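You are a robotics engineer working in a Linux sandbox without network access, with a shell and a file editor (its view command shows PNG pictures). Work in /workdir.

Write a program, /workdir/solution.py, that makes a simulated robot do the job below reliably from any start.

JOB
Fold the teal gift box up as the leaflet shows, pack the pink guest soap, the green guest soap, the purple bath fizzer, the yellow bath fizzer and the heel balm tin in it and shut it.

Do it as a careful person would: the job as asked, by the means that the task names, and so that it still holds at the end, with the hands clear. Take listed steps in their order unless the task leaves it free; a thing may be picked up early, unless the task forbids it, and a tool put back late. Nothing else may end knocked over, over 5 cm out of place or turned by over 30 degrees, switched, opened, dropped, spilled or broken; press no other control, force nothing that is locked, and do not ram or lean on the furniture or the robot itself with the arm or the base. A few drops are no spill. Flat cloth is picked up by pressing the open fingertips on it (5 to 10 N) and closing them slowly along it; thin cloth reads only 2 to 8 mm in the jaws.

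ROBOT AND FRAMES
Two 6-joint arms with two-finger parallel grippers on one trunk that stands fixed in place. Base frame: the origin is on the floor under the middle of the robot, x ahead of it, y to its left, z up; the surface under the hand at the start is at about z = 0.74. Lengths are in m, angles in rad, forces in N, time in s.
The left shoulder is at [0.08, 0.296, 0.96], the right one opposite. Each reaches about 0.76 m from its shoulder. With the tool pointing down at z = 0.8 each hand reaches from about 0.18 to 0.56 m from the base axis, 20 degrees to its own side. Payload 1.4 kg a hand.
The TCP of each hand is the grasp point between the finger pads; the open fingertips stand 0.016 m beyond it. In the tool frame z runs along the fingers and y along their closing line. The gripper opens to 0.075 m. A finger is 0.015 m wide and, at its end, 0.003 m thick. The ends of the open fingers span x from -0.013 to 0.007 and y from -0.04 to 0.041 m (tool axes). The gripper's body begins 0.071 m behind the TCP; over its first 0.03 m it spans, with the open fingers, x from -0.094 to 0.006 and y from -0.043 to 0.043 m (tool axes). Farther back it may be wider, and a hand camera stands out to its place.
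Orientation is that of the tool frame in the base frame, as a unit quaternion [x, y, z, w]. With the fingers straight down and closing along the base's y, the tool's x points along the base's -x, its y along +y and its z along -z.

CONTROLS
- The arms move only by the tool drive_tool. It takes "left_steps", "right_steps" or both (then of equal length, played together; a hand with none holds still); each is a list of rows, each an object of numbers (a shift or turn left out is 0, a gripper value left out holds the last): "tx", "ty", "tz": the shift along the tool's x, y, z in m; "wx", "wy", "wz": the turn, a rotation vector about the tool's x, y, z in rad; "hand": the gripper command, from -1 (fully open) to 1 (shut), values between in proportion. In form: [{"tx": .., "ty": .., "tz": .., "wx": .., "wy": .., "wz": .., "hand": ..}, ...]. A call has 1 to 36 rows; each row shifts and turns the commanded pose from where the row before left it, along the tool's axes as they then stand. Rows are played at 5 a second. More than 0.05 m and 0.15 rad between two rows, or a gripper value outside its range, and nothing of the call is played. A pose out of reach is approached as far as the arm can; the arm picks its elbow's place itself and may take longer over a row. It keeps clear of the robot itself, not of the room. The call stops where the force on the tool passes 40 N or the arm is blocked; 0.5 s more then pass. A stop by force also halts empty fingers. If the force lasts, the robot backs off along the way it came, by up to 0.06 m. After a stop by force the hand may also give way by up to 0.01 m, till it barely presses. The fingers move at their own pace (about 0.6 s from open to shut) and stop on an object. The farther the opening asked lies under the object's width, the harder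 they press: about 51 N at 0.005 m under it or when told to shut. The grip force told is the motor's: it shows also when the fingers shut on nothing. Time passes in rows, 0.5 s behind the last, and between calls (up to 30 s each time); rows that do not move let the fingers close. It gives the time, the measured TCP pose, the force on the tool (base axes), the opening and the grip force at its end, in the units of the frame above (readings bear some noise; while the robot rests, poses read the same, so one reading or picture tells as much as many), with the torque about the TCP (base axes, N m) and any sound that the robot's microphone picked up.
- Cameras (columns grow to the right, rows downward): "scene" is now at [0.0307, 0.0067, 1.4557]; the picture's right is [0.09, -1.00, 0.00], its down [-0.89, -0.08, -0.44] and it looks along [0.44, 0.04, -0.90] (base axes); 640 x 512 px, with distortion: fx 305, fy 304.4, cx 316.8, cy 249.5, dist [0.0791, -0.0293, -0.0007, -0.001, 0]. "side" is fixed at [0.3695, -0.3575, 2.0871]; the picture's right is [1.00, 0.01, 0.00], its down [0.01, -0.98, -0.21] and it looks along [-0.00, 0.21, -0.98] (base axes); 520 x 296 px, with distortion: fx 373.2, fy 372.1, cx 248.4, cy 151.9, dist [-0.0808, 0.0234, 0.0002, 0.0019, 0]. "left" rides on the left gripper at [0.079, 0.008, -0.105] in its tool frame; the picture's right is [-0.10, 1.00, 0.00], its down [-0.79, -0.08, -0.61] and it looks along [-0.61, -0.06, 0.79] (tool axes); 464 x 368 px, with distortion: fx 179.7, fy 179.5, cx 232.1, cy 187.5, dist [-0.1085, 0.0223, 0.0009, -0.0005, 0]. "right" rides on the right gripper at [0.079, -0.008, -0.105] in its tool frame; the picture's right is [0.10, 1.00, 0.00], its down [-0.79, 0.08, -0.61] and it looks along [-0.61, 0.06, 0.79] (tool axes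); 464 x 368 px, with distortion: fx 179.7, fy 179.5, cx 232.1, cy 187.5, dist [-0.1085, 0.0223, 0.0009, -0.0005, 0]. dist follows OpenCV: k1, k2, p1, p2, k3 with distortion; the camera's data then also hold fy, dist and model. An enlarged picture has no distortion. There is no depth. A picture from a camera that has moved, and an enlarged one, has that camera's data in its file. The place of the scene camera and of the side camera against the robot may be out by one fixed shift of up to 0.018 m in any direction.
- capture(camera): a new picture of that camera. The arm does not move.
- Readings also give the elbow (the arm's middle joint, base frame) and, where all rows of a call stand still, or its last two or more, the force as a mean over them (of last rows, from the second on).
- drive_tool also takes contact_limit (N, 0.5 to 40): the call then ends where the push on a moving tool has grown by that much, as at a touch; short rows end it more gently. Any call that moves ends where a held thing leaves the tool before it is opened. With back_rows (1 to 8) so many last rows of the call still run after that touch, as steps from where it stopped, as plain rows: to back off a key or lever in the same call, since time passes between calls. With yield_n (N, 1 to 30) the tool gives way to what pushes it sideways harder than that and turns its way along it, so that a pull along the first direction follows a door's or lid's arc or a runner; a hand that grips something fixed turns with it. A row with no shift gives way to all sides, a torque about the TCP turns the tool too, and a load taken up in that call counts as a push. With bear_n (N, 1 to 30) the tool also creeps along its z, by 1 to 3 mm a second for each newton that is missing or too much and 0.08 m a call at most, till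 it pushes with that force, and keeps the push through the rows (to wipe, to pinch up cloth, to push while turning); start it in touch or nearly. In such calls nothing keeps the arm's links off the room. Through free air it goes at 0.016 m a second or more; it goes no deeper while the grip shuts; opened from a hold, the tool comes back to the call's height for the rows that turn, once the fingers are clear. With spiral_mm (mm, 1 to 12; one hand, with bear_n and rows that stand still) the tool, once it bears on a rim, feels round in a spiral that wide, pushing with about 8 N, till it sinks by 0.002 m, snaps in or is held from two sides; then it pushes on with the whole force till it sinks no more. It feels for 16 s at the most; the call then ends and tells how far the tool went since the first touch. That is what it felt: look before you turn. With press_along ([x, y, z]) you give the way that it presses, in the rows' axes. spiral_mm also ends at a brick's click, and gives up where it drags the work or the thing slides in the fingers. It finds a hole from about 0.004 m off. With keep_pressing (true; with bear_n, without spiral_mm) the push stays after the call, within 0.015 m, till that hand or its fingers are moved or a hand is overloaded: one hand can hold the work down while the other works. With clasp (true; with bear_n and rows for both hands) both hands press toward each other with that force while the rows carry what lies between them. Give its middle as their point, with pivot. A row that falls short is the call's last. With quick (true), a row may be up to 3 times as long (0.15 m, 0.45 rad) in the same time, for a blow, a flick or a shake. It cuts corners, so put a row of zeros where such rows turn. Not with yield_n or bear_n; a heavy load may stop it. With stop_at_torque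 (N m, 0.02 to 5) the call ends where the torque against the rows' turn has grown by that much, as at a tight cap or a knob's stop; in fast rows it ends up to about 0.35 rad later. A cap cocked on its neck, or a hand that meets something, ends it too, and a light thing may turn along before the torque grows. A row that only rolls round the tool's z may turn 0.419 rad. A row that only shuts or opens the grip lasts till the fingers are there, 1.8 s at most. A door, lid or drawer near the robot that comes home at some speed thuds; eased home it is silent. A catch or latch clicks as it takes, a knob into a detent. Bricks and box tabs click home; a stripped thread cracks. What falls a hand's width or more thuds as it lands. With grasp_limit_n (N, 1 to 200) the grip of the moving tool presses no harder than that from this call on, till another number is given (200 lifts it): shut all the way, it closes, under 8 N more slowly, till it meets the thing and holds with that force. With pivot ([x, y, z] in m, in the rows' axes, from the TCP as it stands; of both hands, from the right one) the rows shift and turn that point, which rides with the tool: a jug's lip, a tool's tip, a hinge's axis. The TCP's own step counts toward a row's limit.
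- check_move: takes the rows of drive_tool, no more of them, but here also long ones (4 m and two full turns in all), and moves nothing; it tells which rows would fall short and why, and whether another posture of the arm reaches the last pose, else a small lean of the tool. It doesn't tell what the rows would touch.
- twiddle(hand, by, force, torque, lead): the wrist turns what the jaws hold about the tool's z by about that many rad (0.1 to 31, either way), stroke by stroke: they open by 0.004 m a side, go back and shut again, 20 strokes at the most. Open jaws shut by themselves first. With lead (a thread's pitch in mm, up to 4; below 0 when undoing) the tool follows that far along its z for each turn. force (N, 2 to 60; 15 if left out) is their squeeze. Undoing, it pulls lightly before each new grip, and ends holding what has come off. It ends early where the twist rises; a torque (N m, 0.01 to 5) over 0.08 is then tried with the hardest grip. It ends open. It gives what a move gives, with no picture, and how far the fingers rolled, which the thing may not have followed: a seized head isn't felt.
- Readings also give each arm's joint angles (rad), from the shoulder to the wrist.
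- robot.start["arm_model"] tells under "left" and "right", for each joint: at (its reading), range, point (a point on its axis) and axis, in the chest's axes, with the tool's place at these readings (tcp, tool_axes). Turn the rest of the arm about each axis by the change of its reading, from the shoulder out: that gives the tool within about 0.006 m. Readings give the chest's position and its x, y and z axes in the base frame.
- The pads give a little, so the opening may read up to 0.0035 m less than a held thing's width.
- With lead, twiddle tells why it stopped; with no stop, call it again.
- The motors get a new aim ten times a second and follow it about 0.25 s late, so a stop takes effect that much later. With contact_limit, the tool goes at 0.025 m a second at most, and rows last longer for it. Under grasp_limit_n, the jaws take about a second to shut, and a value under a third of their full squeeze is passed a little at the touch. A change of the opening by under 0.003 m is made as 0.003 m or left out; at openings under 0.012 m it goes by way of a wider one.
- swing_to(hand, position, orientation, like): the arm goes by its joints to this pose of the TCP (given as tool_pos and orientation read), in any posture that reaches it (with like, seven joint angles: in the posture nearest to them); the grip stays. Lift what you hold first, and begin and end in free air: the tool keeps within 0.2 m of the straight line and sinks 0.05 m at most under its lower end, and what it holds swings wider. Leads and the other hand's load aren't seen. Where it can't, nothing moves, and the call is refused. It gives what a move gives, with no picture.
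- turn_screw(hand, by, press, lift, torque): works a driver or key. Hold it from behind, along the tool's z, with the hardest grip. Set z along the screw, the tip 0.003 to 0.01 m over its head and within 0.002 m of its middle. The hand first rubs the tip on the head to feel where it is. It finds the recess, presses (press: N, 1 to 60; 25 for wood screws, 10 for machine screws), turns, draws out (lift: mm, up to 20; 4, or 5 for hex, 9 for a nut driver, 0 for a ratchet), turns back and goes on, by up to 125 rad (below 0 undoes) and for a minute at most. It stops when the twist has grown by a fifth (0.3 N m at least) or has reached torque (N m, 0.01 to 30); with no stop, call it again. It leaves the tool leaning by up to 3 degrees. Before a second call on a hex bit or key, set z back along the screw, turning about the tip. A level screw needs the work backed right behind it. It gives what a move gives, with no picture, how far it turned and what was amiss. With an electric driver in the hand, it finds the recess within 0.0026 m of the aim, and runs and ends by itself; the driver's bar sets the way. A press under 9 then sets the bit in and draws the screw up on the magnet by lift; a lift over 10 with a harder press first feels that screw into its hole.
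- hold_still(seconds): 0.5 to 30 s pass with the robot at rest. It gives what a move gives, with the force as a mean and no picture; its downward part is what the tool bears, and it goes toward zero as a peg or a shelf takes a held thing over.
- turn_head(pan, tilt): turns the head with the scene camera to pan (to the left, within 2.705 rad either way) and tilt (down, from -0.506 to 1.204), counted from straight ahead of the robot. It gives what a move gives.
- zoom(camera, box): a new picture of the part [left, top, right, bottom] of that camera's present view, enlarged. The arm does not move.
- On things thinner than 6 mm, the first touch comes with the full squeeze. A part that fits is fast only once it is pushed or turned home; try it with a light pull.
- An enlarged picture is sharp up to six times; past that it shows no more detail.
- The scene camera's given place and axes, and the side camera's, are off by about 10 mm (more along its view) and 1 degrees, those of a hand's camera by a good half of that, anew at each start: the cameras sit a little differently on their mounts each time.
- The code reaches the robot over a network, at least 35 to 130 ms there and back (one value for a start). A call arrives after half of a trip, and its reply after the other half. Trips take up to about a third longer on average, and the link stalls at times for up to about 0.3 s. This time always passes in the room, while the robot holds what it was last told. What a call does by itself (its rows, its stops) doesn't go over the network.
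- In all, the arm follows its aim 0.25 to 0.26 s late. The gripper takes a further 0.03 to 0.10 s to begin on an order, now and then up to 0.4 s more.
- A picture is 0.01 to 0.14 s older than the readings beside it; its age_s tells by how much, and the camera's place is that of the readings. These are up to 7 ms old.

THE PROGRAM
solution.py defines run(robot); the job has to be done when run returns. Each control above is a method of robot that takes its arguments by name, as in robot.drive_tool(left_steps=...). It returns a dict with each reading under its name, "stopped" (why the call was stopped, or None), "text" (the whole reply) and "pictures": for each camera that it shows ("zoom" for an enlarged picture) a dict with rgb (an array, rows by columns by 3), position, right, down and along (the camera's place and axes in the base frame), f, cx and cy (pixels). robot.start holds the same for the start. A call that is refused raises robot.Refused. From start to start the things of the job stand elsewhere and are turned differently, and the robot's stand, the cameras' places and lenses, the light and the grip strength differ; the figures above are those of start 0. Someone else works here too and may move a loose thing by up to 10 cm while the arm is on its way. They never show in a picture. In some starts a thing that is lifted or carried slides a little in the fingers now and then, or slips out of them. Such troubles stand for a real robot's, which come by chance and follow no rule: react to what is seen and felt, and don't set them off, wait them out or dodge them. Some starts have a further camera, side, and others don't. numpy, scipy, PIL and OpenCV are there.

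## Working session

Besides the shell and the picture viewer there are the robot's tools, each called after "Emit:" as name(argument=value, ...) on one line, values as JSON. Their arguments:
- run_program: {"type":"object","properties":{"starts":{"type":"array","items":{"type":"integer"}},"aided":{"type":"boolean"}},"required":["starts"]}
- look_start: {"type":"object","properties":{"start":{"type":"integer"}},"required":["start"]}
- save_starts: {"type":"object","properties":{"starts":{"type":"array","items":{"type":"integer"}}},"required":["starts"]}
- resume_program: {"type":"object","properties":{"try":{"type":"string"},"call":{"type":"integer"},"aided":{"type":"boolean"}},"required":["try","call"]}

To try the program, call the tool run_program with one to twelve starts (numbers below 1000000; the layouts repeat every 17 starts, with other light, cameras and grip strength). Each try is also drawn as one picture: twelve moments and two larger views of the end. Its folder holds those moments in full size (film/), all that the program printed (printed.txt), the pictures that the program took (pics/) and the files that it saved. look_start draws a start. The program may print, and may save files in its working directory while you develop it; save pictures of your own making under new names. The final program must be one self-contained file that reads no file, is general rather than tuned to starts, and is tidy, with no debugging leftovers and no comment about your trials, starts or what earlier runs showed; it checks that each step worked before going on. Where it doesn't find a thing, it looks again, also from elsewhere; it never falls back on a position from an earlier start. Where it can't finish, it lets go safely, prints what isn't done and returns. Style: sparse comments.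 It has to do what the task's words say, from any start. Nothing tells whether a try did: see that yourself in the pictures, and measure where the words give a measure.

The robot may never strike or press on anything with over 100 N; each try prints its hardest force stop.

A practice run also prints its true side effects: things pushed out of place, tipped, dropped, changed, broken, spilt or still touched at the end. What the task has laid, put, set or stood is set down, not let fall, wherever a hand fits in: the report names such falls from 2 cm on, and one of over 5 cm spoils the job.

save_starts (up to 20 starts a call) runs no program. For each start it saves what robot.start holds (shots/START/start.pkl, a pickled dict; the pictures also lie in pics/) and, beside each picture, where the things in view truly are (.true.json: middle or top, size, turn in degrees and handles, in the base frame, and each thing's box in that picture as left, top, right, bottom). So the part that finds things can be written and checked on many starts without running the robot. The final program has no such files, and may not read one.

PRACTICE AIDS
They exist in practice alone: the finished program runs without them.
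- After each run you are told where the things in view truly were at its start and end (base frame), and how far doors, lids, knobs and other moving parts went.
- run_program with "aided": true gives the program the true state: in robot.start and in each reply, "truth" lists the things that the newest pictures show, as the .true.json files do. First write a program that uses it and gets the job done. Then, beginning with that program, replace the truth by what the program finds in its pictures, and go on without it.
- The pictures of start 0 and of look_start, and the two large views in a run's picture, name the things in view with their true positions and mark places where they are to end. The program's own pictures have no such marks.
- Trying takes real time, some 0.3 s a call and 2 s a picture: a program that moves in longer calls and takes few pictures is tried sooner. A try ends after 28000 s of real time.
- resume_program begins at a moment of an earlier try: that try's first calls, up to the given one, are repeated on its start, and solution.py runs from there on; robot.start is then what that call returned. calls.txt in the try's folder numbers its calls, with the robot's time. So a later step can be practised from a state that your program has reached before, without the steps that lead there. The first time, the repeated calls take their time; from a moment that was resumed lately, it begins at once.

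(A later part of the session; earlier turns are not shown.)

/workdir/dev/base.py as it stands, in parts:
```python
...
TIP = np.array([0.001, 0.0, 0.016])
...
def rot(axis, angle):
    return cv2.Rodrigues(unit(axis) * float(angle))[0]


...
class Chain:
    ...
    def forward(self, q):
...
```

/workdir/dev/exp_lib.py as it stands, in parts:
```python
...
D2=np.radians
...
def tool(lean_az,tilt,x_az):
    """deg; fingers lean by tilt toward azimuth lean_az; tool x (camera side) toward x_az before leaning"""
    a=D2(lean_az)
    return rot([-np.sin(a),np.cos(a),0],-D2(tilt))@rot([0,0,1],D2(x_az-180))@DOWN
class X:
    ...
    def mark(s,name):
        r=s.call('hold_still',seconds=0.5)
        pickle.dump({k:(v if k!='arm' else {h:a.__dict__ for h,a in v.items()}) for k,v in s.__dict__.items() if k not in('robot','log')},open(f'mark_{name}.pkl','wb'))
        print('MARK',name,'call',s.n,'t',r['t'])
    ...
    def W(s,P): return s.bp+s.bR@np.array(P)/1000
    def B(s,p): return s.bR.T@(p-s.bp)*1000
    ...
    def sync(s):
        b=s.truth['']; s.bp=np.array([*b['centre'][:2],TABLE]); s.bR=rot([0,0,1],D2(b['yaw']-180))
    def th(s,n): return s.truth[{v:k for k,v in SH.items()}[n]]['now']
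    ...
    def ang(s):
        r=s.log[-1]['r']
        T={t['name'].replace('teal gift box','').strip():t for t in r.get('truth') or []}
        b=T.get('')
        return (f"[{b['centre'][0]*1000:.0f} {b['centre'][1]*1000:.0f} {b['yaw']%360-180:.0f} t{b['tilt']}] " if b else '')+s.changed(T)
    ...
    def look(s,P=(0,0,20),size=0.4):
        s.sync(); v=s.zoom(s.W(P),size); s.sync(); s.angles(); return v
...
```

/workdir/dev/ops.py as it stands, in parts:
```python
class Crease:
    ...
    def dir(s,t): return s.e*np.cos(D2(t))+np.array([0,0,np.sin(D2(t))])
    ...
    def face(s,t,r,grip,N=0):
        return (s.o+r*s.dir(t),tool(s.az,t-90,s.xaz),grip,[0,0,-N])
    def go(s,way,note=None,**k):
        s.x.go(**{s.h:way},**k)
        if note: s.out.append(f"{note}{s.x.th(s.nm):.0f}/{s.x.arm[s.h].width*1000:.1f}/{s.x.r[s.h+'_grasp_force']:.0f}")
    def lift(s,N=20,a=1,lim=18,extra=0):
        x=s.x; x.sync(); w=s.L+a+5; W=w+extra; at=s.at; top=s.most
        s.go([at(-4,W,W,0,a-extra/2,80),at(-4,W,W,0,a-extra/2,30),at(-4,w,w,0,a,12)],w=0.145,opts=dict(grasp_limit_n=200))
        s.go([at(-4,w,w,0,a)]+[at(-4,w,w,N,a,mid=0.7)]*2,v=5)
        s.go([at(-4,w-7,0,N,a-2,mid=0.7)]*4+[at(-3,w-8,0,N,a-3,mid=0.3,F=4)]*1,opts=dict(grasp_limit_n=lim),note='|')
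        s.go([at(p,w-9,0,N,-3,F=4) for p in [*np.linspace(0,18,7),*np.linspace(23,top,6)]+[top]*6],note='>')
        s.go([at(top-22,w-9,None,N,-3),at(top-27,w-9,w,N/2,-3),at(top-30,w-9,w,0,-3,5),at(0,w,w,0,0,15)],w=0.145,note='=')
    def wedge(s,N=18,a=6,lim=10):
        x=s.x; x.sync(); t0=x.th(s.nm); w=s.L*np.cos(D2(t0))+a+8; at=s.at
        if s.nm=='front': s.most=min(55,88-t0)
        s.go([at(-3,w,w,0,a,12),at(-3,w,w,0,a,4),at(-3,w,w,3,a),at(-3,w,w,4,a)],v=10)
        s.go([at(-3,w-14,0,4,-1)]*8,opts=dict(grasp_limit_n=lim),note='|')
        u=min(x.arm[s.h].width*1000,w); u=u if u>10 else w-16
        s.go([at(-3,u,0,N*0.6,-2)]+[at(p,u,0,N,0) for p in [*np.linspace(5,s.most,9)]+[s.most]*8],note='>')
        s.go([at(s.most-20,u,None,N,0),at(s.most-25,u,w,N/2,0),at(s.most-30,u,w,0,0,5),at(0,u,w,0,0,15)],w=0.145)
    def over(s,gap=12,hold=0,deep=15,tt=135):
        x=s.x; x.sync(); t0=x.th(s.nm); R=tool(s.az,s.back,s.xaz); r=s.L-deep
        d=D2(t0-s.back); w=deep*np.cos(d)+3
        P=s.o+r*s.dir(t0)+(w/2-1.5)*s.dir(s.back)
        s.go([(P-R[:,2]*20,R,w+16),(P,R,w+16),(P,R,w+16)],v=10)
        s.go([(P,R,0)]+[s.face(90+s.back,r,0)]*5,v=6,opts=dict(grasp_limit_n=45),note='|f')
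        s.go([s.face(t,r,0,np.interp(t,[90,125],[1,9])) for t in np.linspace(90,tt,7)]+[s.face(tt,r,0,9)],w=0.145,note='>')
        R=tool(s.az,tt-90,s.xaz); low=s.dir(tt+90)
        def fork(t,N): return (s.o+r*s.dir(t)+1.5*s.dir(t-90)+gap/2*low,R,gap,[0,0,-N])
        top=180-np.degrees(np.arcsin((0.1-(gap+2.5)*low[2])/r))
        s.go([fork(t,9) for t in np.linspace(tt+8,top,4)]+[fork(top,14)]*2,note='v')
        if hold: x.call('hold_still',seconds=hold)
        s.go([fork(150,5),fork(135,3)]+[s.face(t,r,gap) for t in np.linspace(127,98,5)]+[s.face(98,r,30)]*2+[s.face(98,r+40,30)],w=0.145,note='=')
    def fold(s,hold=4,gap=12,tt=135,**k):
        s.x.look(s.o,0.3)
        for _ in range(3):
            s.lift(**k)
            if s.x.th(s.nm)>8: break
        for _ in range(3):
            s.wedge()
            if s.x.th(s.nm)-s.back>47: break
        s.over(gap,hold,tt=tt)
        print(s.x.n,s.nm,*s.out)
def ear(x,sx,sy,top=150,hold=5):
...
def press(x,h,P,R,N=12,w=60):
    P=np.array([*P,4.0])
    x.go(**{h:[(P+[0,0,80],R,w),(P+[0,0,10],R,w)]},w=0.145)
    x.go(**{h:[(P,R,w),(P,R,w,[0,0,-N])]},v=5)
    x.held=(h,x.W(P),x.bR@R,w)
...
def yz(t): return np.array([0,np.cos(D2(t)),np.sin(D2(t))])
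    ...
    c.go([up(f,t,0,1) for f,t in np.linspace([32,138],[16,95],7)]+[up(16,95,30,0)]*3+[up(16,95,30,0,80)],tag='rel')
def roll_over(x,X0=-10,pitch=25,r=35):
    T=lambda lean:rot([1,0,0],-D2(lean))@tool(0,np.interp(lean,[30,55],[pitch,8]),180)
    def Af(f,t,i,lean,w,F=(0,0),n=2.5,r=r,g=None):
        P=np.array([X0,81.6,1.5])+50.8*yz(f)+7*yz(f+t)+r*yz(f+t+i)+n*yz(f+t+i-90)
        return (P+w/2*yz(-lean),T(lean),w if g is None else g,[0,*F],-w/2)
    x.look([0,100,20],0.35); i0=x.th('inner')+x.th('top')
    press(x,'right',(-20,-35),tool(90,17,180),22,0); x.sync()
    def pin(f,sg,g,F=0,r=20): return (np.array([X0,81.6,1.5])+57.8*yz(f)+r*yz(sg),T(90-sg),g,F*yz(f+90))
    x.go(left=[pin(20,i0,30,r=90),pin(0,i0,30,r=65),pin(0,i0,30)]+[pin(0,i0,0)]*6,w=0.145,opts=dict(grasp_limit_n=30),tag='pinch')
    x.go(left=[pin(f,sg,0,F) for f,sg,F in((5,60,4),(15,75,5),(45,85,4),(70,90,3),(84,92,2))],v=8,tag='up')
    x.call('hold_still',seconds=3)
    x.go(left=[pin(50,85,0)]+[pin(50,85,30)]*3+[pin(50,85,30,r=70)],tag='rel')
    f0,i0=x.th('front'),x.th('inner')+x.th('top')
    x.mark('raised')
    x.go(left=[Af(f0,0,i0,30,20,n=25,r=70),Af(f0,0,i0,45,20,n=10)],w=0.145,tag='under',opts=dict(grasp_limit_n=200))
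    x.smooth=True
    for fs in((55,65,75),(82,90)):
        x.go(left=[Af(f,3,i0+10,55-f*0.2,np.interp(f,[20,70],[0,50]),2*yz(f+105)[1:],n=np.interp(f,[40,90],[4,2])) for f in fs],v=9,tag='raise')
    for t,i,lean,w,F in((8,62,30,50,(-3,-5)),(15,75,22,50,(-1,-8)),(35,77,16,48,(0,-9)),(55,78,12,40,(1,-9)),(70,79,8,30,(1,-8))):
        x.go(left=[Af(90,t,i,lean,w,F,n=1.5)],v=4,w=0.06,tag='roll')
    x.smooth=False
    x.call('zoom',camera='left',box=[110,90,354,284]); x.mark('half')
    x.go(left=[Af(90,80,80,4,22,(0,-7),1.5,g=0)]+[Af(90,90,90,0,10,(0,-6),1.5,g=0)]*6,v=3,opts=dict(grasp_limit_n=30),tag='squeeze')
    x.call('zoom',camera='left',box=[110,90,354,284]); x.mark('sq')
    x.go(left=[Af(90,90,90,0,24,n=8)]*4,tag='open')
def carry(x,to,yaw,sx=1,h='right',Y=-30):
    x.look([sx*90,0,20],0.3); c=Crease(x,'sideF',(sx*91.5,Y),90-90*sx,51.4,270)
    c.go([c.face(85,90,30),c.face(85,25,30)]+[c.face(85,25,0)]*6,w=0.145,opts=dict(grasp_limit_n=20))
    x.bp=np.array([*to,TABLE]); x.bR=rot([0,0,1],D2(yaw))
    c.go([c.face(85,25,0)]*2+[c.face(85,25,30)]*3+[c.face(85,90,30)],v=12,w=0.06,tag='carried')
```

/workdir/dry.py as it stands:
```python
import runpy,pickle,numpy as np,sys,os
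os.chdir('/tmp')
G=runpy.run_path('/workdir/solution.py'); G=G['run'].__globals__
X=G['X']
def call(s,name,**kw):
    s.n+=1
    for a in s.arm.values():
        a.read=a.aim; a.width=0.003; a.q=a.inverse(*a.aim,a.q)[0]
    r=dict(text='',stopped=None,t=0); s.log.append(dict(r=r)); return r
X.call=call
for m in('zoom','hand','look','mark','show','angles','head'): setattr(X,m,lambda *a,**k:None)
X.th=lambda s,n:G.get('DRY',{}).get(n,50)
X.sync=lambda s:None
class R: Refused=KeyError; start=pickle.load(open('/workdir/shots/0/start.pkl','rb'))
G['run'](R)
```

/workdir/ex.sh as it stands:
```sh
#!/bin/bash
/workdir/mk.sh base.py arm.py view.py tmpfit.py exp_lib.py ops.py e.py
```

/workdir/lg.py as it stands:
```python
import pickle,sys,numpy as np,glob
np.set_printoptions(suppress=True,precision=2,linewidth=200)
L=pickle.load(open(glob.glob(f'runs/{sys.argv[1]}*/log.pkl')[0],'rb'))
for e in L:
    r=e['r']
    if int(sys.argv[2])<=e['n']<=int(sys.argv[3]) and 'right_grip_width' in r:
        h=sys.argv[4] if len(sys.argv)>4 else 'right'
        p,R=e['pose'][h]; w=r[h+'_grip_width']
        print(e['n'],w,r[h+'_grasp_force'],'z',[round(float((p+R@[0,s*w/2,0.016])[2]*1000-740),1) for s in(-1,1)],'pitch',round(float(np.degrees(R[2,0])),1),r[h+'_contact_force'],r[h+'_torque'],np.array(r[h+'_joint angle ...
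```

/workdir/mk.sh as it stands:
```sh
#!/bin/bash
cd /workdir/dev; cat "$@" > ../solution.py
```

```bash
cd /workdir && python - <<'EOF'
s=open('dev/ops.py').read()
a=s.index("        def fork("); b=s.index("    def fold(")
new='''        def pry(t,N): return (s.o+r*s.dir(t)+deep*np.sin(D2(t-tt))/2*low,R,0,[0,0,-N])
        s.go([pry(t,N) for t,N in np.linspace([tt+4,12],[163,21],4)]+[pry(163,21)]*2,note='v')
        if hold: x.call('hold_still',seconds=hold)
        s.go([pry(150,8),pry(tt,3)]+[s.face(t,r,0) for t in np.linspace(127,98,5)]+[s.face(98,r,30)]*3+[s.face(98,r+40,30)],w=0.145,note='=')
'''
s=s[:a]+new+s[b:]
s=s.replace("grasp_limit_n=45","grasp_limit_n=22")
open('dev/ops.py','w').write(s)
EOF
./ex.sh; python dry.py | grep '!!'
```

```text
(no output)
```

Emit:
resume_program(try="028_start0", call=41, aided=true)

```text
start 0: the program ran to its end; ended at 163 s after 33 calls; force stops 0; side effects: none; picture: runs/057_start0/film.png
truly, at the start (base frame, m): teal gift box middle [0.372, -0.137, 0.741], turned 171.0 degrees; pink guest soap middle [0.31, 0.22, 0.753], turned -87.0 degrees; teal gift box inside top [0.372, -0.139, 0.743], turned 171.0 degrees; green guest soap middle [0.392, 0.138, 0.753], turned -87.0 degrees; purple bath fizzer middle [0.31, 0.138, 0.753], turned -90.0 degrees; yellow bath fizzer middle [0.392, 0.22, 0.753], turned -90.0 degrees; heel balm tin middle [0.472, 0.18, 0.753], turned -90.0 degrees; teal gift box front wall middle [0.389, -0.031, 0.741], turned to -0.0 degrees (shut 90.0, open 0.0); teal gift box right side middle [0.256, -0.118, 0.741], turned to 0.0 degrees (shut 90.0, open 0.0); teal gift box right front ear middle [0.273, -0.012, 0.741], turned to -0.0 degrees (shut 90.0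, open 0.0); teal gift box wall top middle [0.393, -0.003, 0.741], turned to -0.0 degrees (shut 90.0, open 0.0); teal gift box inner wall middle [0.398, 0.026, 0.741], turned to -0.0 degrees (shut 90.0, open 0.0); teal gift box back wall middle [0.355, -0.243, 0.741], turned to -0.0 degrees (shut 90.0, open 0.0); teal gift box right back ear middle [0.239, -0.224, 0.741], turned to 0.0 degrees (shut 90.0, open 0.0); teal gift box left side middle [0.488, -0.156, 0.741], turned to 0.0 degrees (shut 90.0, open 0.0); teal gift box left front ear middle [0.504, -0.049, 0.741], turned to -0.0 degrees (shut 90.0, open 0.0)
truly, at the end (base frame, m): teal gift box middle [0.386, -0.205, 0.742], turned 173.0 degrees; pink guest soap middle [0.31, 0.22, 0.753], turned -87.0 degrees; teal gift box inside top [0.386, -0.207, 0.743], turned 173.0 degrees; green guest soap middle [0.392, 0.138, 0.753], turned -87.0 degrees; purple bath fizzer middle [0.31, 0.138, 0.753], turned -90.0 degrees; yellow bath fizzer middle [0.392, 0.22, 0.753], turned -90.0 degrees; heel balm tin middle [0.472, 0.18, 0.753], turned -90.0 degrees; teal gift box right side middle [0.292, -0.194, 0.767], turned to 83.0 degrees (shut 90.0, open 0.0); teal gift box right back ear middle [0.279, -0.3, 0.767], turned to -0.8 degrees (shut 90.0, open 0.0); teal gift box back wall middle [0.373, -0.312, 0.742], turned to -0.0 degrees (shut 90.0, open 0.0); teal gift box right front ear middle [0.305, -0.087, 0.767], turned to -0.9 degrees (shut 90.0, open 0.0); teal gift box front wall middle [0.399, -0.099, 0.742], turned to 0.0 degrees (shut 90.0, open 0.0); teal gift box left side middle [0.48, -0.217, 0.767], turned to 83.9 degrees (shut 90.0, open 0.0); teal gift box left back ear middle [0.47, -0.323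, 0.767], turned to -5.8 degrees (shut 90.0, open 0.0); soap tray middle [0.39, 0.18, 0.745], turned -90.0 degrees; teal gift box wall top middle [0.402, -0.07, 0.742], turned to 0.0 degrees (shut 90.0, open 0.0)
truly, parts that move: teal gift box front wall turns from 90 (shut) to 0 (open) degrees: -0 at the start, -0 to 0.1 on the way, 0 at the end; teal gift box right side turns from 90 (shut) to 0 (open) degrees: 0 at the start, 0 to 142.7 on the way, 83 at the end; teal gift box right front ear turns from 90 (shut) to 0 (open) degrees: -0 at the start, -13.5 to -0 on the way, -0.9 at the end; teal gift box wall top turns from 90 (shut) to 0 (open) degrees: -0 at the start, -0 to -0 on the way, 0 at the end; teal gift box inner wall turns from 90 (shut) to 0 (open) degrees: -0 at the start, -0 to -0 on the way, -0 at the end; teal gift box back wall turns from 90 (shut) to 0 (open) degrees: -0 at the start, -0 to -0 on the way, -0 at the end; teal gift box right back ear turns from 90 (shut) to 0 (open) degrees: 0 at the start, -13.7 to 0.2 on the way, -0.8 at the end; teal gift box left side turns from 90 (shut) to 0 (open) degrees: 0 at the start, 0 to 144.6 on the way, 83.9 at the end
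       [408 -196 -8 t0] 
57 sideF |1/47.6/14 >57/46.7/15 =27/57.5/0 |32/37.7/8 >89/38.2/12 |f80/2.3/22 >136/2.3/22 v141/2.8/24 =84/30.4/0
       [395 -200 -6 t0] earBF=-6 earFF=-6 sideF=84
73 sideN |0/47.6/15 >50/46.5/15 =17/57.3/0 |18/46.2/10 >69/44.4/10 |f73/2.3/21 >128/2.3/20 v140/3.9/23 =83/30.4/0
MARK sides call 74 t 162.8
```

```bash
cd /workdir && python lg.py 057 53 56; python lg.py 057 69 72; python - <<'EOF'
import pickle,numpy as np
np.set_printoptions(suppress=True,precision=3,linewidth=200)
L=pickle.load(open('runs/057_start0/log.pkl','rb'))
for e in L:
    if e['n'] in (53,54,55,56,69,70,71,72):
        p,R=e['pose']['right']; T={t['name']:t for t in e['r']['truth']}
        b=T['teal gift box']
        print(e['n'],p+R@[0,0,0.016],np.degrees(np.arcsin(R[0,2])).round(1),'aim',np.degrees(np.arcsin(e['aim']['right'][1][0,2])).round(1),b['centre'],b['tilt'],T['teal gift box left side']['now'],T['teal gift box right side']['now'],e['r']['text'].split('\n')[-1][:100])
EOF
```

```text
53 0.0023 21.5 z [41.2, 41.6] pitch -0.4 [1.9, -0.3, 2.6] [0.06, 0.16, 0.03] [ 0.25  0.97  0.    1.15  1.13  1.52 -1.22]
54 0.0023 21.9 z [30.1, 28.4] pitch -0.0 [-2.1, -0.1, 10.2] [-0.03, -0.13, -0.04] [ 0.5   0.53  0.    2.48 -0.61  2.   -1.11]
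55 0.0028 24.5 z [20.8, 18.8] pitch -0.3 [-4.8, 2.3, 26.9] [-0.07, -0.36, 0.17] [ 0.52  0.58  0.    2.51 -0.69  2.01 -1.1 ]
56 0.0037 22.7 z [19.1, 16.5] pitch -0.0 [-4.0, 1.6, 25.6] [-0.15, -0.51, 0.04] [ 0.52  0.58  0.    2.51 -0.69  2.01 -1.1 ]
69 0.0023 20.8 z [40.9, 40.3] pitch 0.7 [-0.9, 0.9, 3.4] [-0.01, -0.14, -0.02] [ 0.6   0.09  0.    2.59  0.21  1.75 -0.89]
70 0.0023 20.3 z [33.4, 34.8] pitch 0.4 [2.0, 0.9, 11.8] [-0.1, 0.19, -0.08] [ 0.28  0.88  0.    1.56  1.25  1.37 -1.28]
71 0.0039 22.8 z [25.4, 27.9] pitch 1.0 [3.8, -0.9, 26.1] [-0.03, 0.67, -0.12] [ 0.27  0.96  0.    1.47  1.3   1.37 -1.29]
72 0.0046 25.5 z [23.7, 26.6] pitch 0.9 [3.9, -0.9, 26.1] [-0.04, 0.72, -0.11] [ 0.27  0.97  0.    1.47  1.29  1.37 -1.29]Traceback (most recent call last):
  File "<stdin>", line 8, in <module>
KeyError: 'teal gift box right side'
```

```bash
cd /workdir && python - <<'EOF'
import pickle,numpy as np
np.set_printoptions(suppress=True,precision=3,linewidth=200)
L=pickle.load(open('runs/057_start0/log.pkl','rb'))
for e in L:
    if e['n'] in (53,54,55,56,69,70,71,72):
        p,R=e['pose']['right']; T={t['name']:t for t in e['r']['truth']}
        b=T.get('teal gift box',{}); s=T['teal gift box '+('left' if e['n']<60 else 'right')+' side']
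        print(e['n'],p+R@[0,0,0.016],np.degrees(np.arcsin(R[0,2])).round(1),'aim',np.degrees(np.arcsin(e['aim']['right'][1][0,2])).round(1),b.get('centre'),b.get('tilt'),s['centre'],s['now'])
EOF
```

```text
53 [ 0.49  -0.228  0.781] -9.9 aim -6.3 [0.395, -0.199, 0.741] 0 [0.49, -0.21, 0.767] 79.7
54 [ 0.456 -0.223  0.769] 44.9 aim 36.5 [0.395, -0.199, 0.741] 0 [0.467, -0.208, 0.759] 136.1
55 [ 0.45  -0.222  0.76 ] 46.0 aim 21.3 [0.395, -0.199, 0.741] 0 [0.466, -0.207, 0.758] 140.7
56 [ 0.449 -0.222  0.758] 45.7 aim 21.3 [0.395, -0.199, 0.741] 0 [0.465, -0.207, 0.756] 144.6
69 [ 0.295 -0.23   0.781] 14.0 aim 15.4 [0.403, -0.204, 0.741] 0 [0.305, -0.193, 0.766] 73.4
70 [ 0.332 -0.234  0.774] -36.8 aim -30.2 [0.403, -0.204, 0.741] 0 [0.327, -0.195, 0.762] 127.6
71 [ 0.338 -0.235  0.767] -39.1 aim -22.0 [0.403, -0.204, 0.741] 0 [0.331, -0.196, 0.758] 139.5
72 [ 0.34  -0.235  0.765] -38.7 aim -22.0 [0.402, -0.204, 0.741] 0 [0.332, -0.196, 0.757] 142.7
```

```bash
cd /workdir && python - <<'EOF'
s=open('dev/ops.py').read()
a=s.index("def roll_over("); b=s.index("def carry(")
new='''def servo(x,h,way,cap=14,gain=0.8,bias=np.zeros(3),**k):
    a=x.arm[h]
    for P,R,g,F,off in way:
        T=F+bias; T*=min(1,cap/max(np.linalg.norm(T),1e-9)); bias=T-F
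        x.go(**{h:[(P,R,g,T,off)]},**k)
        pt=TIP+[0,off/1000,0]; p,Q=a.pose; e=x.W(P)+x.bR@R@[0,off/1000,0]-p-Q@pt
        at,S,O,A=a.forward(a.q); J=np.cross(A,at+S@pt-O).T
        bias=bias+gain*x.bR.T@np.linalg.solve(J*(1/a.STIFFNESS+a.FLEX)@J.T,e)
        print(x.n,'A',x.B(p+Q@pt).round(),'e',(x.bR.T@e*-1000).round(),'F',T.round(1),x.ang())
    return bias
def roll_over(x,X0=-10,pitch=25,r=35,first=True):
    T=lambda lean:rot([1,0,0],-D2(lean))@tool(0,np.interp(lean,[30,55],[pitch,8]),180)
    def Af(f,t,i,lean,w,F=(0,0),n=2.5,r=r,g=None):
        P=np.array([X0,81.6,1.5])+50.8*yz(f)+7*yz(f+t)+r*yz(f+t+i)+n*yz(f+t+i-90)
        return (P+w/2*yz(-lean),T(lean),w if g is None else g,np.array([0,*F],float),-w/2)
    def pin(f,sg,g,F=0,r=20): return (np.array([X0,81.6,1.5])+57.8*yz(f)+r*yz(sg),T(90-sg),g,F*yz(f+90))
    if first:
        x.look([0,100,20],0.35); i0=x.th('inner')+x.th('top')
        press(x,'right',(-20,-35),tool(90,17,180),22,0); x.sync()
        x.go(left=[pin(20,i0,30,r=90),pin(0,i0,30,r=65),pin(0,i0,30)]+[pin(0,i0,0)]*6,w=0.145,opts=dict(grasp_limit_n=30),tag='pinch')
        x.go(left=[pin(f,sg,0,F) for f,sg,F in((5,60,4),(15,75,5),(45,85,4),(70,90,3),(84,92,2))],v=8,tag='up')
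        x.call('hold_still',seconds=3)
        x.go(left=[pin(50,85,0)]+[pin(50,85,30)]*3+[pin(50,85,30,r=70)],tag='rel')
        x.mark('raised')
    f0,i0=x.th('front'),x.th('inner')+x.th('top')
    x.go(left=[Af(f0,0,i0,30,20,n=25,r=70),Af(f0,0,i0,35,20,n=10)],w=0.145,opts=dict(grasp_limit_n=200))
    x.smooth=True
    way=[Af(f,t,i,lean,w,F*yz(f+t+i+90+d)[1:],n=n) for f,t,i,lean,w,F,d,n in(
        (50,1,i0+3,35,30,1,0,4),(65,2,i0+7,35,40,1.5,0,4),(78,3,i0+11,35,50,2,0,3),(88,4,56,35,55,3,0,3),(90,6,65,32,55,5,0,2),(90,9,76,28,55,7,0,2),(90,14,85,24,55,9,0,1.5),
        (90,26,87,18,52,9,-5,1.5),(90,40,87,13,46,9,-10,1.5),(90,54,88,8,36,9,-20,1.5))]
    b=servo(x,'left',way,v=6,w=0.08)
    x.smooth=False
    x.call('zoom',camera='left',box=[110,90,354,284]); x.mark('half')
    x.go(left=[Af(90,70,88,4,22,b[1:]+(0,-7),1.5,g=0,r=32)]+[Af(90,90,90,0,10,(0,-6),1.5,g=0,r=30)]*6,v=3,opts=dict(grasp_limit_n=30),tag='squeeze')
    x.call('zoom',camera='left',box=[110,90,354,284]); x.mark('sq')
    x.go(left=[Af(90,90,90,0,24,n=8,r=30)]*4,tag='open')
'''
open('dev/ops.py','w').write(s[:a]+new+s[b:])
EOF
cat > dev/e.py <<'EOF'
RESUME='055_start0/mark_raised.pkl'
DRY=dict(inner=41,top=0,front=38)
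def main(x):
    roll_over(x,first=False)
    x.look(); x.mark('rolled')
EOF
./ex.sh; python dry.py | grep '!!'
```

```text
(no output)
```

Emit:
resume_program(try="055_start0", call=117, aided=true)

```text
start 0: the program ran to its end; ended at 312 s after 19 calls; force stops 0; side effects: gift box is still touched; gift box front is still touched; gift box inner is still touched; picture: runs/058_start0/film.png
truly, at the start (base frame, m): teal gift box middle [0.372, -0.137, 0.741], turned 171.0 degrees; pink guest soap middle [0.31, 0.22, 0.753], turned -87.0 degrees; teal gift box inside top [0.372, -0.139, 0.743], turned 171.0 degrees; green guest soap middle [0.392, 0.138, 0.753], turned -87.0 degrees; purple bath fizzer middle [0.31, 0.138, 0.753], turned -90.0 degrees; yellow bath fizzer middle [0.392, 0.22, 0.753], turned -90.0 degrees; heel balm tin middle [0.472, 0.18, 0.753], turned -90.0 degrees; teal gift box front wall middle [0.389, -0.031, 0.741], turned to -0.0 degrees (shut 90.0, open 0.0); teal gift box right side middle [0.256, -0.118, 0.741], turned to 0.0 degrees (shut 90.0, open 0.0); teal gift box right front ear middle [0.273, -0.012, 0.741], turned to -0.0 degrees (shut 90.0, open 0.0); teal gift box wall top middle [0.393, -0.003, 0.741], turned to -0.0 degrees (shut 90.0, open 0.0); teal gift box inner wall middle [0.398, 0.026, 0.741], turned to -0.0 degrees (shut 90.0, open 0.0); teal gift box back wall middle [0.355, -0.243, 0.741], turned to -0.0 degrees (shut 90.0, open 0.0); teal gift box right back ear middle [0.239, -0.224, 0.741], turned to 0.0 degrees (shut 90.0, open 0.0); teal gift box left side middle [0.488, -0.156, 0.741], turned to 0.0 degrees (shut 90.0, open 0.0); teal gift box left front ear middle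 [0.504, -0.049, 0.741], turned to -0.0 degrees (shut 90.0, open 0.0)
truly, at the end (base frame, m): teal gift box middle [0.378, -0.213, 0.741], turned -179.0 degrees; pink guest soap middle [0.31, 0.22, 0.753], turned -87.0 degrees; teal gift box inside top [0.378, -0.215, 0.743], turned -179.0 degrees; green guest soap middle [0.392, 0.138, 0.753], turned -87.0 degrees; purple bath fizzer middle [0.31, 0.138, 0.753], turned -90.0 degrees; yellow bath fizzer middle [0.392, 0.22, 0.753], turned -90.0 degrees; heel balm tin middle [0.472, 0.18, 0.753], turned -90.0 degrees; teal gift box inner wall middle [0.377, -0.145, 0.774], turned to 116.3 degrees (shut 90.0, open 0.0); teal gift box front wall middle [0.377, -0.131, 0.767], turned to 89.4 degrees (shut 90.0, open 0.0); teal gift box wall top middle [0.377, -0.133, 0.795], turned to 41.5 degrees (shut 90.0, open 0.0); teal gift box right front ear middle [0.314, -0.135, 0.768], turned to 89.6 degrees (shut 90.0, open 0.0); teal gift box right back ear middle [0.314, -0.296, 0.768], turned to 82.2 degrees (shut 90.0, open 0.0); teal gift box back wall middle [0.379, -0.32, 0.741], turned to 0.0 degrees (shut 90.0, open 0.0); teal gift box left front ear middle [0.44, -0.134, 0.768], turned to 89.6 degrees (shut 90.0, open 0.0); teal gift box right side middle [0.285, -0.214, 0.767], turned to 87.5 degrees (shut 90.0, open 0.0); teal gift box left back ear middle [0.443, -0.294, 0.768], turned to 82.8 degrees (shut 90.0, open 0.0)
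truly, parts that move: teal gift box front wall turns from 90 (shut) to 0 (open) degrees: -0 at the start, -0 to 90.6 on the way, 89.4 at the end; teal gift box right side turns from 90 (shut) to 0 (open) degrees: 0 at the start, 0 to 87.5 on the way, 87.5 at the end; teal gift box right front ear turns from 90 (shut) to 0 (open) degrees: -0 at the start, -0 to 90 on the way, 89.6 at the end; teal gift box wall top turns from 90 (shut) to 0 (open) degrees: -0 at the start, -0.9 to 54.4 on the way, 41.5 at the end; teal gift box inner wall turns from 90 (shut) to 0 (open) degrees: -0 at the start, -0 to 124.4 on the way, 116.3 at the end; teal gift box back wall turns from 90 (shut) to 0 (open) degrees: -0 at the start, -0 to -0 on the way, 0 at the end; teal gift box right back ear turns from 90 (shut) to 0 (open) degrees: 0 at the start, 0 to 82.2 on the way, 82.2 at the end; teal gift box left side turns from 90 (shut) to 0 (open) degrees: 0 at the start, 0 to 85.6 on the way, 80.2 at the end
119 A [ -9. 119.  83.] e [ 1. -0.  2.] F [ 0.  -1.  -0.1] [378 -213 1 t0] front=50 inner=49 earFF=81 top=2
120 A [-10.  96.  88.] e [-0.  1.  1.] F [ 0.2 -1.8 -1.2] [378 -213 1 t0] front=61 inner=57 earFF=82 top=4
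121 A [-11.  73.  83.] e [-1.  2. -3.] F [ 0.5 -2.7 -2.6] [378 -213 1 t0] front=70 inner=68 earFF=85 top=6
122 A [-11.  57.  77.] e [-1.  2. -4.] F [ 0.5 -3.  -3.7] [378 -213 1 t0] front=81 inner=73 earFF=88
123 A [-11.  50.  69.] e [-1.  2. -4.] F [ 0.3 -2.8 -5.2] [378 -213 1 t0] front=85 inner=83 earFN=89 top=9
124 A [-11.  47.  61.] e [-1.  1. -3.] F [ 0.2 -1.5 -6.9] [378 -213 1 t0] front=87 inner=91 earFF=92
125 A [-9. 50. 52.] e [ 1.  5. -4.] F [ 0.   1.  -8.1] [378 -213 1 t0] inner=106 earFF=89 top=10
126 A [-11.  53.  42.] e [-1.  8. -4.] F [-0.1  1.8 -7.8] [378 -213 1 t0] front=90 inner=119 top=13
127 A [-11.  53.  39.] e [-1.  4.  1.] F [ 0.1  2.3 -7.4] [378 -213 1 t0] top=15
128 A [-10.  51.  34.] e [ 0. -2.  4.] F [ 0.5  2.1 -8. ] [378 -213 1 t0] inner=121 top=17
MARK half call 130 t 305.2
#131 squeeze l -11,76,26 e=-1,-2,4 F=-1,2,7 w=14.5/18 [378 -213 1 t0] inner=124 sideN=87 top=44 
MARK sq call 133 t 308.9
#134 open l -10,74,22 e=0,-4,-0 F=0,-1,0 w=23.9/1 [378 -213 1 t0] inner=116 top=42 
       [378 -213 1 t0] 
MARK rolled call 136 t 311.6
```

```bash
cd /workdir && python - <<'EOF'
s=open('dev/ops.py').read()
a=s.index("    f0,i0=x.th('front')"); b=s.index("    b=servo(")
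new='''    f0,i0=x.th('front'),x.th('inner')+x.th('top')
    x.go(left=[Af(f0,i0,0,30,20,n=25,r=70),Af(f0,i0,0,35,20,n=10)],w=0.145,opts=dict(grasp_limit_n=200))
    x.smooth=True
    way=[Af(f,t,i,lean,w,F*yz(f+t+i+90+d)[1:],n=n) for f,t,i,lean,w,F,d,n in(
        (50,i0+8,2,35,30,1,0,4),(62,i0+15,4,35,40,1.5,0,4),(72,66,5,35,50,2,0,3),(82,72,6,35,55,3,0,3),(86,80,8,32,55,5,0,2),(88,86,10,28,55,7,0,2),(90,90,16,24,55,9,0,1.5),
        (90,90,28,18,52,9,-5,1.5),(90,90,40,13,46,9,-10,1.5),(90,90,54,8,36,9,-20,1.5))]
'''
s=s[:a]+new+s[b:]
s=s.replace("+57.8*yz(f)+r*yz(sg)","+50.8*yz(f)+(r+7)*yz(sg)").replace("Af(90,70,88,4","Af(90,90,68,4")
open('dev/ops.py','w').write(s)
EOF
cat > dev/e.py <<'EOF'
RESUME='053_start0/mark_sides.pkl'
DRY=dict(inner=0,top=38,front=38)
def main(x):
    c=Crease(x,'top',(0,128),90,62.1,180,most=55); x.look(c.o,0.3); c.lift(); c.wedge(); print(*c.out,x.ang())
    x.go(right=[([0,150,100],tool(0,0,180),30)])
    for sx,sy in((1,1),(-1,1),(1,-1),(-1,-1)): ear(x,sx,sy,top=158,hold=3)
    x.look(); x.mark('ears')
    roll_over(x)
    x.look(); x.mark('rolled')
EOF
./ex.sh; python dry.py | grep '!!'
```

```text
(no output)
```

Emit:
resume_program(try="053_start0", call=72, aided=true)

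```text
start 0: the program ran to its end; ended at 318 s after 64 calls; force stops 0; side effects: gift box is still touched; gift box front is still touched; gift box inner is still touched; picture: runs/059_start0/film.png
truly, at the start (base frame, m): teal gift box middle [0.372, -0.137, 0.741], turned 171.0 degrees; pink guest soap middle [0.31, 0.22, 0.753], turned -87.0 degrees; teal gift box inside top [0.372, -0.139, 0.743], turned 171.0 degrees; green guest soap middle [0.392, 0.138, 0.753], turned -87.0 degrees; purple bath fizzer middle [0.31, 0.138, 0.753], turned -90.0 degrees; yellow bath fizzer middle [0.392, 0.22, 0.753], turned -90.0 degrees; heel balm tin middle [0.472, 0.18, 0.753], turned -90.0 degrees; teal gift box front wall middle [0.389, -0.031, 0.741], turned to -0.0 degrees (shut 90.0, open 0.0); teal gift box right side middle [0.256, -0.118, 0.741], turned to 0.0 degrees (shut 90.0, open 0.0); teal gift box right front ear middle [0.273, -0.012, 0.741], turned to -0.0 degrees (shut 90.0, open 0.0); teal gift box wall top middle [0.393, -0.003, 0.741], turned to -0.0 degrees (shut 90.0, open 0.0); teal gift box inner wall middle [0.398, 0.026, 0.741], turned to -0.0 degrees (shut 90.0, open 0.0); teal gift box back wall middle [0.355, -0.243, 0.741], turned to -0.0 degrees (shut 90.0, open 0.0); teal gift box right back ear middle [0.239, -0.224, 0.741], turned to 0.0 degrees (shut 90.0, open 0.0); teal gift box left side middle [0.488, -0.156, 0.741], turned to 0.0 degrees (shut 90.0, open 0.0); teal gift box left front ear middle [0.504, -0.049, 0.741], turned to -0.0 degrees (shut 90.0, open 0.0)
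truly, at the end (base frame, m): teal gift box middle [0.38, -0.234, 0.741], turned 177.0 degrees; pink guest soap middle [0.31, 0.22, 0.753], turned -87.0 degrees; teal gift box inside top [0.379, -0.235, 0.743], turned 177.0 degrees; green guest soap middle [0.392, 0.138, 0.753], turned -87.0 degrees; purple bath fizzer middle [0.31, 0.138, 0.753], turned -90.0 degrees; yellow bath fizzer middle [0.392, 0.22, 0.753], turned -90.0 degrees; heel balm tin middle [0.472, 0.18, 0.753], turned -90.0 degrees; teal gift box front wall middle [0.383, -0.152, 0.767], turned to 90.2 degrees (shut 90.0, open 0.0); teal gift box inner wall middle [0.383, -0.165, 0.774], turned to 122.8 degrees (shut 90.0, open 0.0); teal gift box wall top middle [0.383, -0.154, 0.795], turned to 36.1 degrees (shut 90.0, open 0.0); teal gift box right front ear middle [0.32, -0.152, 0.768], turned to 89.7 degrees (shut 90.0, open 0.0); teal gift box right back ear middle [0.311, -0.314, 0.768], turned to 79.8 degrees (shut 90.0, open 0.0); teal gift box back wall middle [0.374, -0.341, 0.741], turned to 0.0 degrees (shut 90.0, open 0.0); teal gift box left front ear middle [0.447, -0.158, 0.768], turned to 89.7 degrees (shut 90.0, open 0.0); teal gift box right side middle [0.287, -0.229, 0.767], turned to 87.1 degrees (shut 90.0, open 0.0); teal gift box left back ear middle [0.44, -0.321, 0.768], turned to 77.3 degrees (shut 90.0, open 0.0)
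truly, parts that move: teal gift box front wall turns from 90 (shut) to 0 (open) degrees: -0 at the start, -0.1 to 90.7 on the way, 90.2 at the end; teal gift box right side turns from 90 (shut) to 0 (open) degrees: 0 at the start, 0 to 144.6 on the way, 87.1 at the end; teal gift box right front ear turns from 90 (shut) to 0 (open) degrees: -0 at the start, -18.5 to 154.3 on the way, 89.7 at the end; teal gift box wall top turns from 90 (shut) to 0 (open) degrees: -0 at the start, -0.3 to 41 on the way, 36.1 at the end; teal gift box inner wall turns from 90 (shut) to 0 (open) degrees: -0 at the start, -0.1 to 125.3 on the way, 122.8 at the end; teal gift box back wall turns from 90 (shut) to 0 (open) degrees: -0 at the start, -0.2 to 0.6 on the way, 0 at the end; teal gift box right back ear turns from 90 (shut) to 0 (open) degrees: 0 at the start, -18.8 to 153.3 on the way, 79.8 at the end; teal gift box left side turns from 90 (shut) to 0 (open) degrees: 0 at the start, 0 to 146.6 on the way, 80.8 at the end
       [380 -202 -7 t0] earBN=-6 earFN=-6 sideN=84
|1/55.9/15 >4/44.6/15 =0/67.6/0 |0/45.3/3 >3/39.1/8 [373 -232 -7 t0] inner=45 sideF=78
       [373 -232 -7 t0] 
       [383 -248 4 t0] earFF=77 sideF=86
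       [377 -253 1 t0] earFN=85
       [389 -239 -9 t0] earBF=77
       [380 -235 -3 t0] earBN=80
MARK ears call 109 t 274.8
       [380 -235 -3 t0] 
#113 pinch l -10,154,20 e=-0,3,-1 F=-0,1,1 w=2.3/28 [380 -235 -3 t0] front=2 inner=43 
#114 up l -10,98,79 e=0,12,-0 F=-3,8,2 w=2.3/28 [380 -235 -3 t0] front=72 inner=24 earFF=86 earFN=87 
#116 rel l -10,123,112 e=0,2,-5 F=-2,1,-2 w=30.4/0 [380 -235 -3 t0] front=38 inner=40 sideF=81 
MARK raised call 117 t 295.8
119 A [-10. 111.  85.] e [-0.  0.  2.] F [ 0.  -1.  -0.2] [380 -235 -3 t0] front=54 inner=50 earFF=83 top=3
120 A [-10.  89.  86.] e [-0.  1.  1.] F [ 0.5 -2.2 -1.7] [380 -235 -3 t0] front=63 inner=62 top=5
121 A [-10.  66.  77.] e [ 0.  0. -0.] F [ 0.9 -2.9 -3.3] [380 -235 -3 t0] front=74 inner=74 earFF=86 top=8
122 A [-10.  51.  68.] e [ 0.  1. -1.] F [ 0.8 -2.7 -4.5] [380 -235 -3 t0] front=85 inner=81 earFF=89 earFN=89
123 A [-10.  47.  54.] e [ 0.  3. -5.] F [ 0.7 -2.2 -6.4] [380 -235 -3 t0] front=90 inner=98 earFF=91 top=11
124 A [-10.  46.  52.] e [ 0.  4. -0.] F [ 0.4 -0.9 -7.7] [380 -235 -3 t0] inner=101 earFN=92
125 A [-10.  43.  46.] e [-0.  2.  2.] F [  0.9  -0.3 -10.4] [380 -235 -3 t0] inner=104 top=14
126 A [-7. 42. 39.] e [ 3. -1.  2.] F [  1.4  -0.4 -11.2] [380 -235 -3 t0] inner=110 top=16
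127 A [-9. 42. 23.] e [ 1. -5. -8.] F [  1.1   0.7 -10.8] [380 -235 -3 t0] inner=116 earFN=90
128 A [-10.  50.  17.] e [ 0. -3. -8.] F [-0.1  3.3 -7.6] [380 -234 -3 t0] inner=120 top=19
MARK half call 130 t 312.1
#131 squeeze l -10,76,10 e=-0,-3,-13 F=0,0,2 w=23.9/26 [380 -234 -3 t0] inner=125 sideN=87 top=33 
MARK sq call 133 t 315.8
#134 open l -10,76,11 e=0,-3,-11 F=2,-5,0 w=24.4/2 [380 -234 -3 t0] inner=123 top=36 
       [380 -234 -3 t0] 
MARK rolled call 136 t 318.4
```

```bash
cd /workdir; grep -l "top=" runs/0[2-5]*/printed.txt | head -30; grep -h -m2 "top=" runs/04[1-4]*/printed.txt runs/03[0-4]*/printed.txt | cut -c1-200; grep -h -E "^[0-9]+ (flap|wing|inner|front)" runs/03[2-5]*/printed.txt runs/04*/printed.txt | cut -c1-200
```

```text
runs/031_start0/printed.txt
runs/034_start0/printed.txt
runs/035_start0/printed.txt
runs/036_start0/printed.txt
runs/038_start0/printed.txt
runs/039_start0/printed.txt
runs/040_start0/printed.txt
runs/041_start0/printed.txt
runs/042_start0/printed.txt
runs/043_start0/printed.txt
runs/046_start0/printed.txt
runs/048_start0/printed.txt
runs/049_start0/printed.txt
runs/050_start0/printed.txt
runs/055_start0/printed.txt
runs/058_start0/printed.txt
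runs/059_start0/printed.txt
#201 roll l -15,69,47 e=0,-14,2 F=-5,-1,14 w=45.5/4 [405 -197 -2 t0] top=3 
#206 squeeze l -16,64,51 e=-1,-14,35 F=-4,5,12 w=40.3/27 [405 -197 -2 t0] inner=104 earFF=110 earFN=112 sideN=86 top=-1 
#202 roll l -16,79,51 e=-1,-4,3 F=-1,-3,13 w=45.5/4 [405 -197 -2 t0] inner=96 earFF=100 earFN=100 sideN=79 top=3 
#206 squeeze l -16,68,53 e=-1,-10,37 F=-6,7,12 w=32.9/28 [405 -197 -2 t0] front=91 inner=106 earFF=110 earFN=110 sideN=86 top=-2 
#195 roll l -18,71,53 e=-3,7,2 F=-1,-0,14 w=42.1/4 [405 -197 -2 t0] inner=82 top=3 
#122 pinch l -16,168,23 e=-1,5,-4 F=1,2,-0 w=5.3/9 [417 -192 -4 t0] inner=24 earBF=73 sideF=80 earBN=75 earFN=79 sideN=79 top=12 
#123 up l -18,94,93 e=-3,15,-0 F=-2,4,-0 w=2.5/17 [417 -192 -4 t0] front=75 inner=15 earBF=73 sideF=74 earBN=75 earFN=85 sideN=76 top=5 
#168 pinch r -9,141,37 e=1,3,11 F=-0,0,6 w=2.5/22 [406 -198 -2 t0] inner=79 top=6 
#171 rel r -13,129,94 e=-3,1,-5 F=1,1,-2 w=30.4/0 [405 -203 -2 t0] front=1 inner=77 top=1 
126 flap |0/48.8/12 >36/43.2/7 |17/39.1/11 >76/36.8/8 |f78/2.8/12 >136/2.8/12 =79/29.7/0
141 wingF |0/50.1/8 >41/46.5/7 |23/33.8/10 >81/33.8/10 |f79/2.5/19 >137/2.5/18 =80/29.4/0
129 flap |0/43.0/14 >58/38.6/15 |32/33.4/10 >91/32.4/6 |f79/2.3/28 >135/2.3/28 =79/30.4/0
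144 wingF |1/40.3/15 >60/38.6/14 |24/37.5/6 >84/35.4/8 |f79/2.5/17 >137/2.5/17 =80/29.7/0
163 wingN |1/39.3/15 >47/38.6/15 |19/39.3/11 >68/36.8/8 |40/31.1/6 >109/16.1/13 |f77/2.5/17 >136/2.5/17 =79/29.7/0
```

```bash
cd /workdir && cat > dev/e.py <<'EOF'
RESUME='053_start0/mark_sides.pkl'
DRY=dict(inner=0,top=18,front=38)
def main(x):
    s=Crease(x,'top',(0,132.4),90,56,180,most=55); x.look(s.o,0.3)
    a=8; N=24; w=s.L+a+5; at=s.at
    s.go([at(-3,w,w,0,a,80),at(-3,w,w,0,a,30),at(-3,w,w,0,a,12)],w=0.145,opts=dict(grasp_limit_n=200))
    s.go([at(-3,w,w,0,a)]+[at(-3,w,w,N,a,mid=0.6)]*2,v=5)
    s.go([at(-3,w-7,0,N,a-2,mid=0.5)]*6,opts=dict(grasp_limit_n=11),tag='|')
    for ps in ((-2,0,2,4,6),(9,12,15,18),(21,24,27,30)):
        s.go([at(p,w-9,0,N,a-3,F=3) for p in ps],tag='>')
    s.go([at(15,w-9,None,N,a-3),at(8,w-9,w,N/2,a-3),at(5,w-9,w,0,a-3,5),at(0,w,w,0,a,15)],w=0.145,tag='=')
    x.mark('l')
EOF
./ex.sh; python dry.py | grep '!!'
```

```text
(no output)
```

Emit:
resume_program(try="053_start0", call=72, aided=true)

```text
start 0: the program ran to its end; ended at 178 s after 9 calls; force stops 0; side effects: none; picture: runs/060_start0/film.png
truly, at the start (base frame, m): teal gift box middle [0.372, -0.137, 0.741], turned 171.0 degrees; pink guest soap middle [0.31, 0.22, 0.753], turned -87.0 degrees; teal gift box inside top [0.372, -0.139, 0.743], turned 171.0 degrees; green guest soap middle [0.392, 0.138, 0.753], turned -87.0 degrees; purple bath fizzer middle [0.31, 0.138, 0.753], turned -90.0 degrees; yellow bath fizzer middle [0.392, 0.22, 0.753], turned -90.0 degrees; heel balm tin middle [0.472, 0.18, 0.753], turned -90.0 degrees; teal gift box front wall middle [0.389, -0.031, 0.741], turned to -0.0 degrees (shut 90.0, open 0.0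); teal gift box right side middle [0.256, -0.118, 0.741], turned to 0.0 degrees (shut 90.0, open 0.0); teal gift box right front ear middle [0.273, -0.012, 0.741], turned to -0.0 degrees (shut 90.0, open 0.0); teal gift box wall top middle [0.393, -0.003, 0.741], turned to -0.0 degrees (shut 90.0, open 0.0); teal gift box inner wall middle [0.398, 0.026, 0.741], turned to -0.0 degrees (shut 90.0, open 0.0); teal gift box back wall middle [0.355, -0.243, 0.741], turned to -0.0 degrees (shut 90.0, open 0.0); teal gift box right back ear middle [0.239, -0.224, 0.741], turned to 0.0 degrees (shut 90.0, open 0.0); teal gift box left side middle [0.488, -0.156, 0.741], turned to 0.0 degrees (shut 90.0, open 0.0); teal gift box left front ear middle [0.504, -0.049, 0.741], turned to -0.0 degrees (shut 90.0, open 0.0)
truly, at the end (base frame, m): teal gift box middle [0.38, -0.201, 0.742], turned 173.0 degrees; pink guest soap middle [0.31, 0.22, 0.753], turned -87.0 degrees; teal gift box inside top [0.38, -0.203, 0.743], turned 173.0 degrees; green guest soap middle [0.392, 0.138, 0.753], turned -87.0 degrees; purple bath fizzer middle [0.31, 0.138, 0.753], turned -90.0 degrees; yellow bath fizzer middle [0.392, 0.22, 0.753], turned -90.0 degrees; heel balm tin middle [0.472, 0.18, 0.753], turned -90.0 degrees; teal gift box inner wall middle [0.4, -0.038, 0.745], turned to 6.9 degrees (shut 90.0, open 0.0); teal gift box wall top middle [0.396, -0.066, 0.742], turned to 0.6 degrees (shut 90.0, open 0.0); teal gift box front wall middle [0.393, -0.094, 0.741], turned to -0.0 degrees (shut 90.0, open 0.0); teal gift box left front ear middle [0.49, -0.107, 0.767], turned to -9.2 degrees (shut 90.0, open 0.0); teal gift box right front ear middle [0.296, -0.083, 0.767], turned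 to -5.8 degrees (shut 90.0, open 0.0); teal gift box left side middle [0.473, -0.212, 0.767], turned to 85.2 degrees (shut 90.0, open 0.0); teal gift box right side middle [0.286, -0.19, 0.767], turned to 84.4 degrees (shut 90.0, open 0.0); soap tray middle [0.39, 0.18, 0.745], turned -90.0 degrees; teal gift box back wall middle [0.367, -0.307, 0.741], turned to -0.0 degrees (shut 90.0, open 0.0)
truly, parts that move: teal gift box front wall turns from 90 (shut) to 0 (open) degrees: -0 at the start, -0.1 to -0 on the way, -0 at the end; teal gift box right side turns from 90 (shut) to 0 (open) degrees: 0 at the start, 0 to 84.5 on the way, 84.4 at the end; teal gift box right front ear turns from 90 (shut) to 0 (open) degrees: -0 at the start, -5.8 to -0 on the way, -5.8 at the end; teal gift box wall top turns from 90 (shut) to 0 (open) degrees: -0 at the start, -0 to 14.8 on the way, 0.6 at the end; teal gift box inner wall turns from 90 (shut) to 0 (open) degrees: -0 at the start, -0 to 24.7 on the way, 6.9 at the end; teal gift box back wall turns from 90 (shut) to 0 (open) degrees: -0 at the start, -0 to -0 on the way, -0 at the end; teal gift box right back ear turns from 90 (shut) to 0 (open) degrees: 0 at the start, -6.1 to 0 on the way, -6.1 at the end; teal gift box left side turns from 90 (shut) to 0 (open) degrees: 0 at the start, 0 to 85.2 on the way, 85.2 at the end
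       [380 -202 -7 t0] earBN=-6 earFN=-6 sideN=84
#76 | r 0,160,4 e=0,2,2 F=2,1,24 w=64.2/8 [380 -200 -7 t0]  
#77 > r 0,158,8 e=0,0,1 F=2,8,24 w=62.8/12 [380 -200 -7 t0] inner=5 top=5 
#78 > r -1,156,15 e=-1,-0,0 F=2,6,24 w=61.9/7 [380 -200 -7 t0] inner=12 top=12 
#79 > r -2,152,21 e=-2,-1,0 F=-0,5,23 w=60.0/7 [380 -200 -7 t0] inner=25 top=15 
#80 = r -2,157,18 e=-2,-2,-1 F=-4,-4,1 w=69.5/0 [380 -201 -7 t0] inner=7 top=1 
MARK l call 81 t 178.1
```

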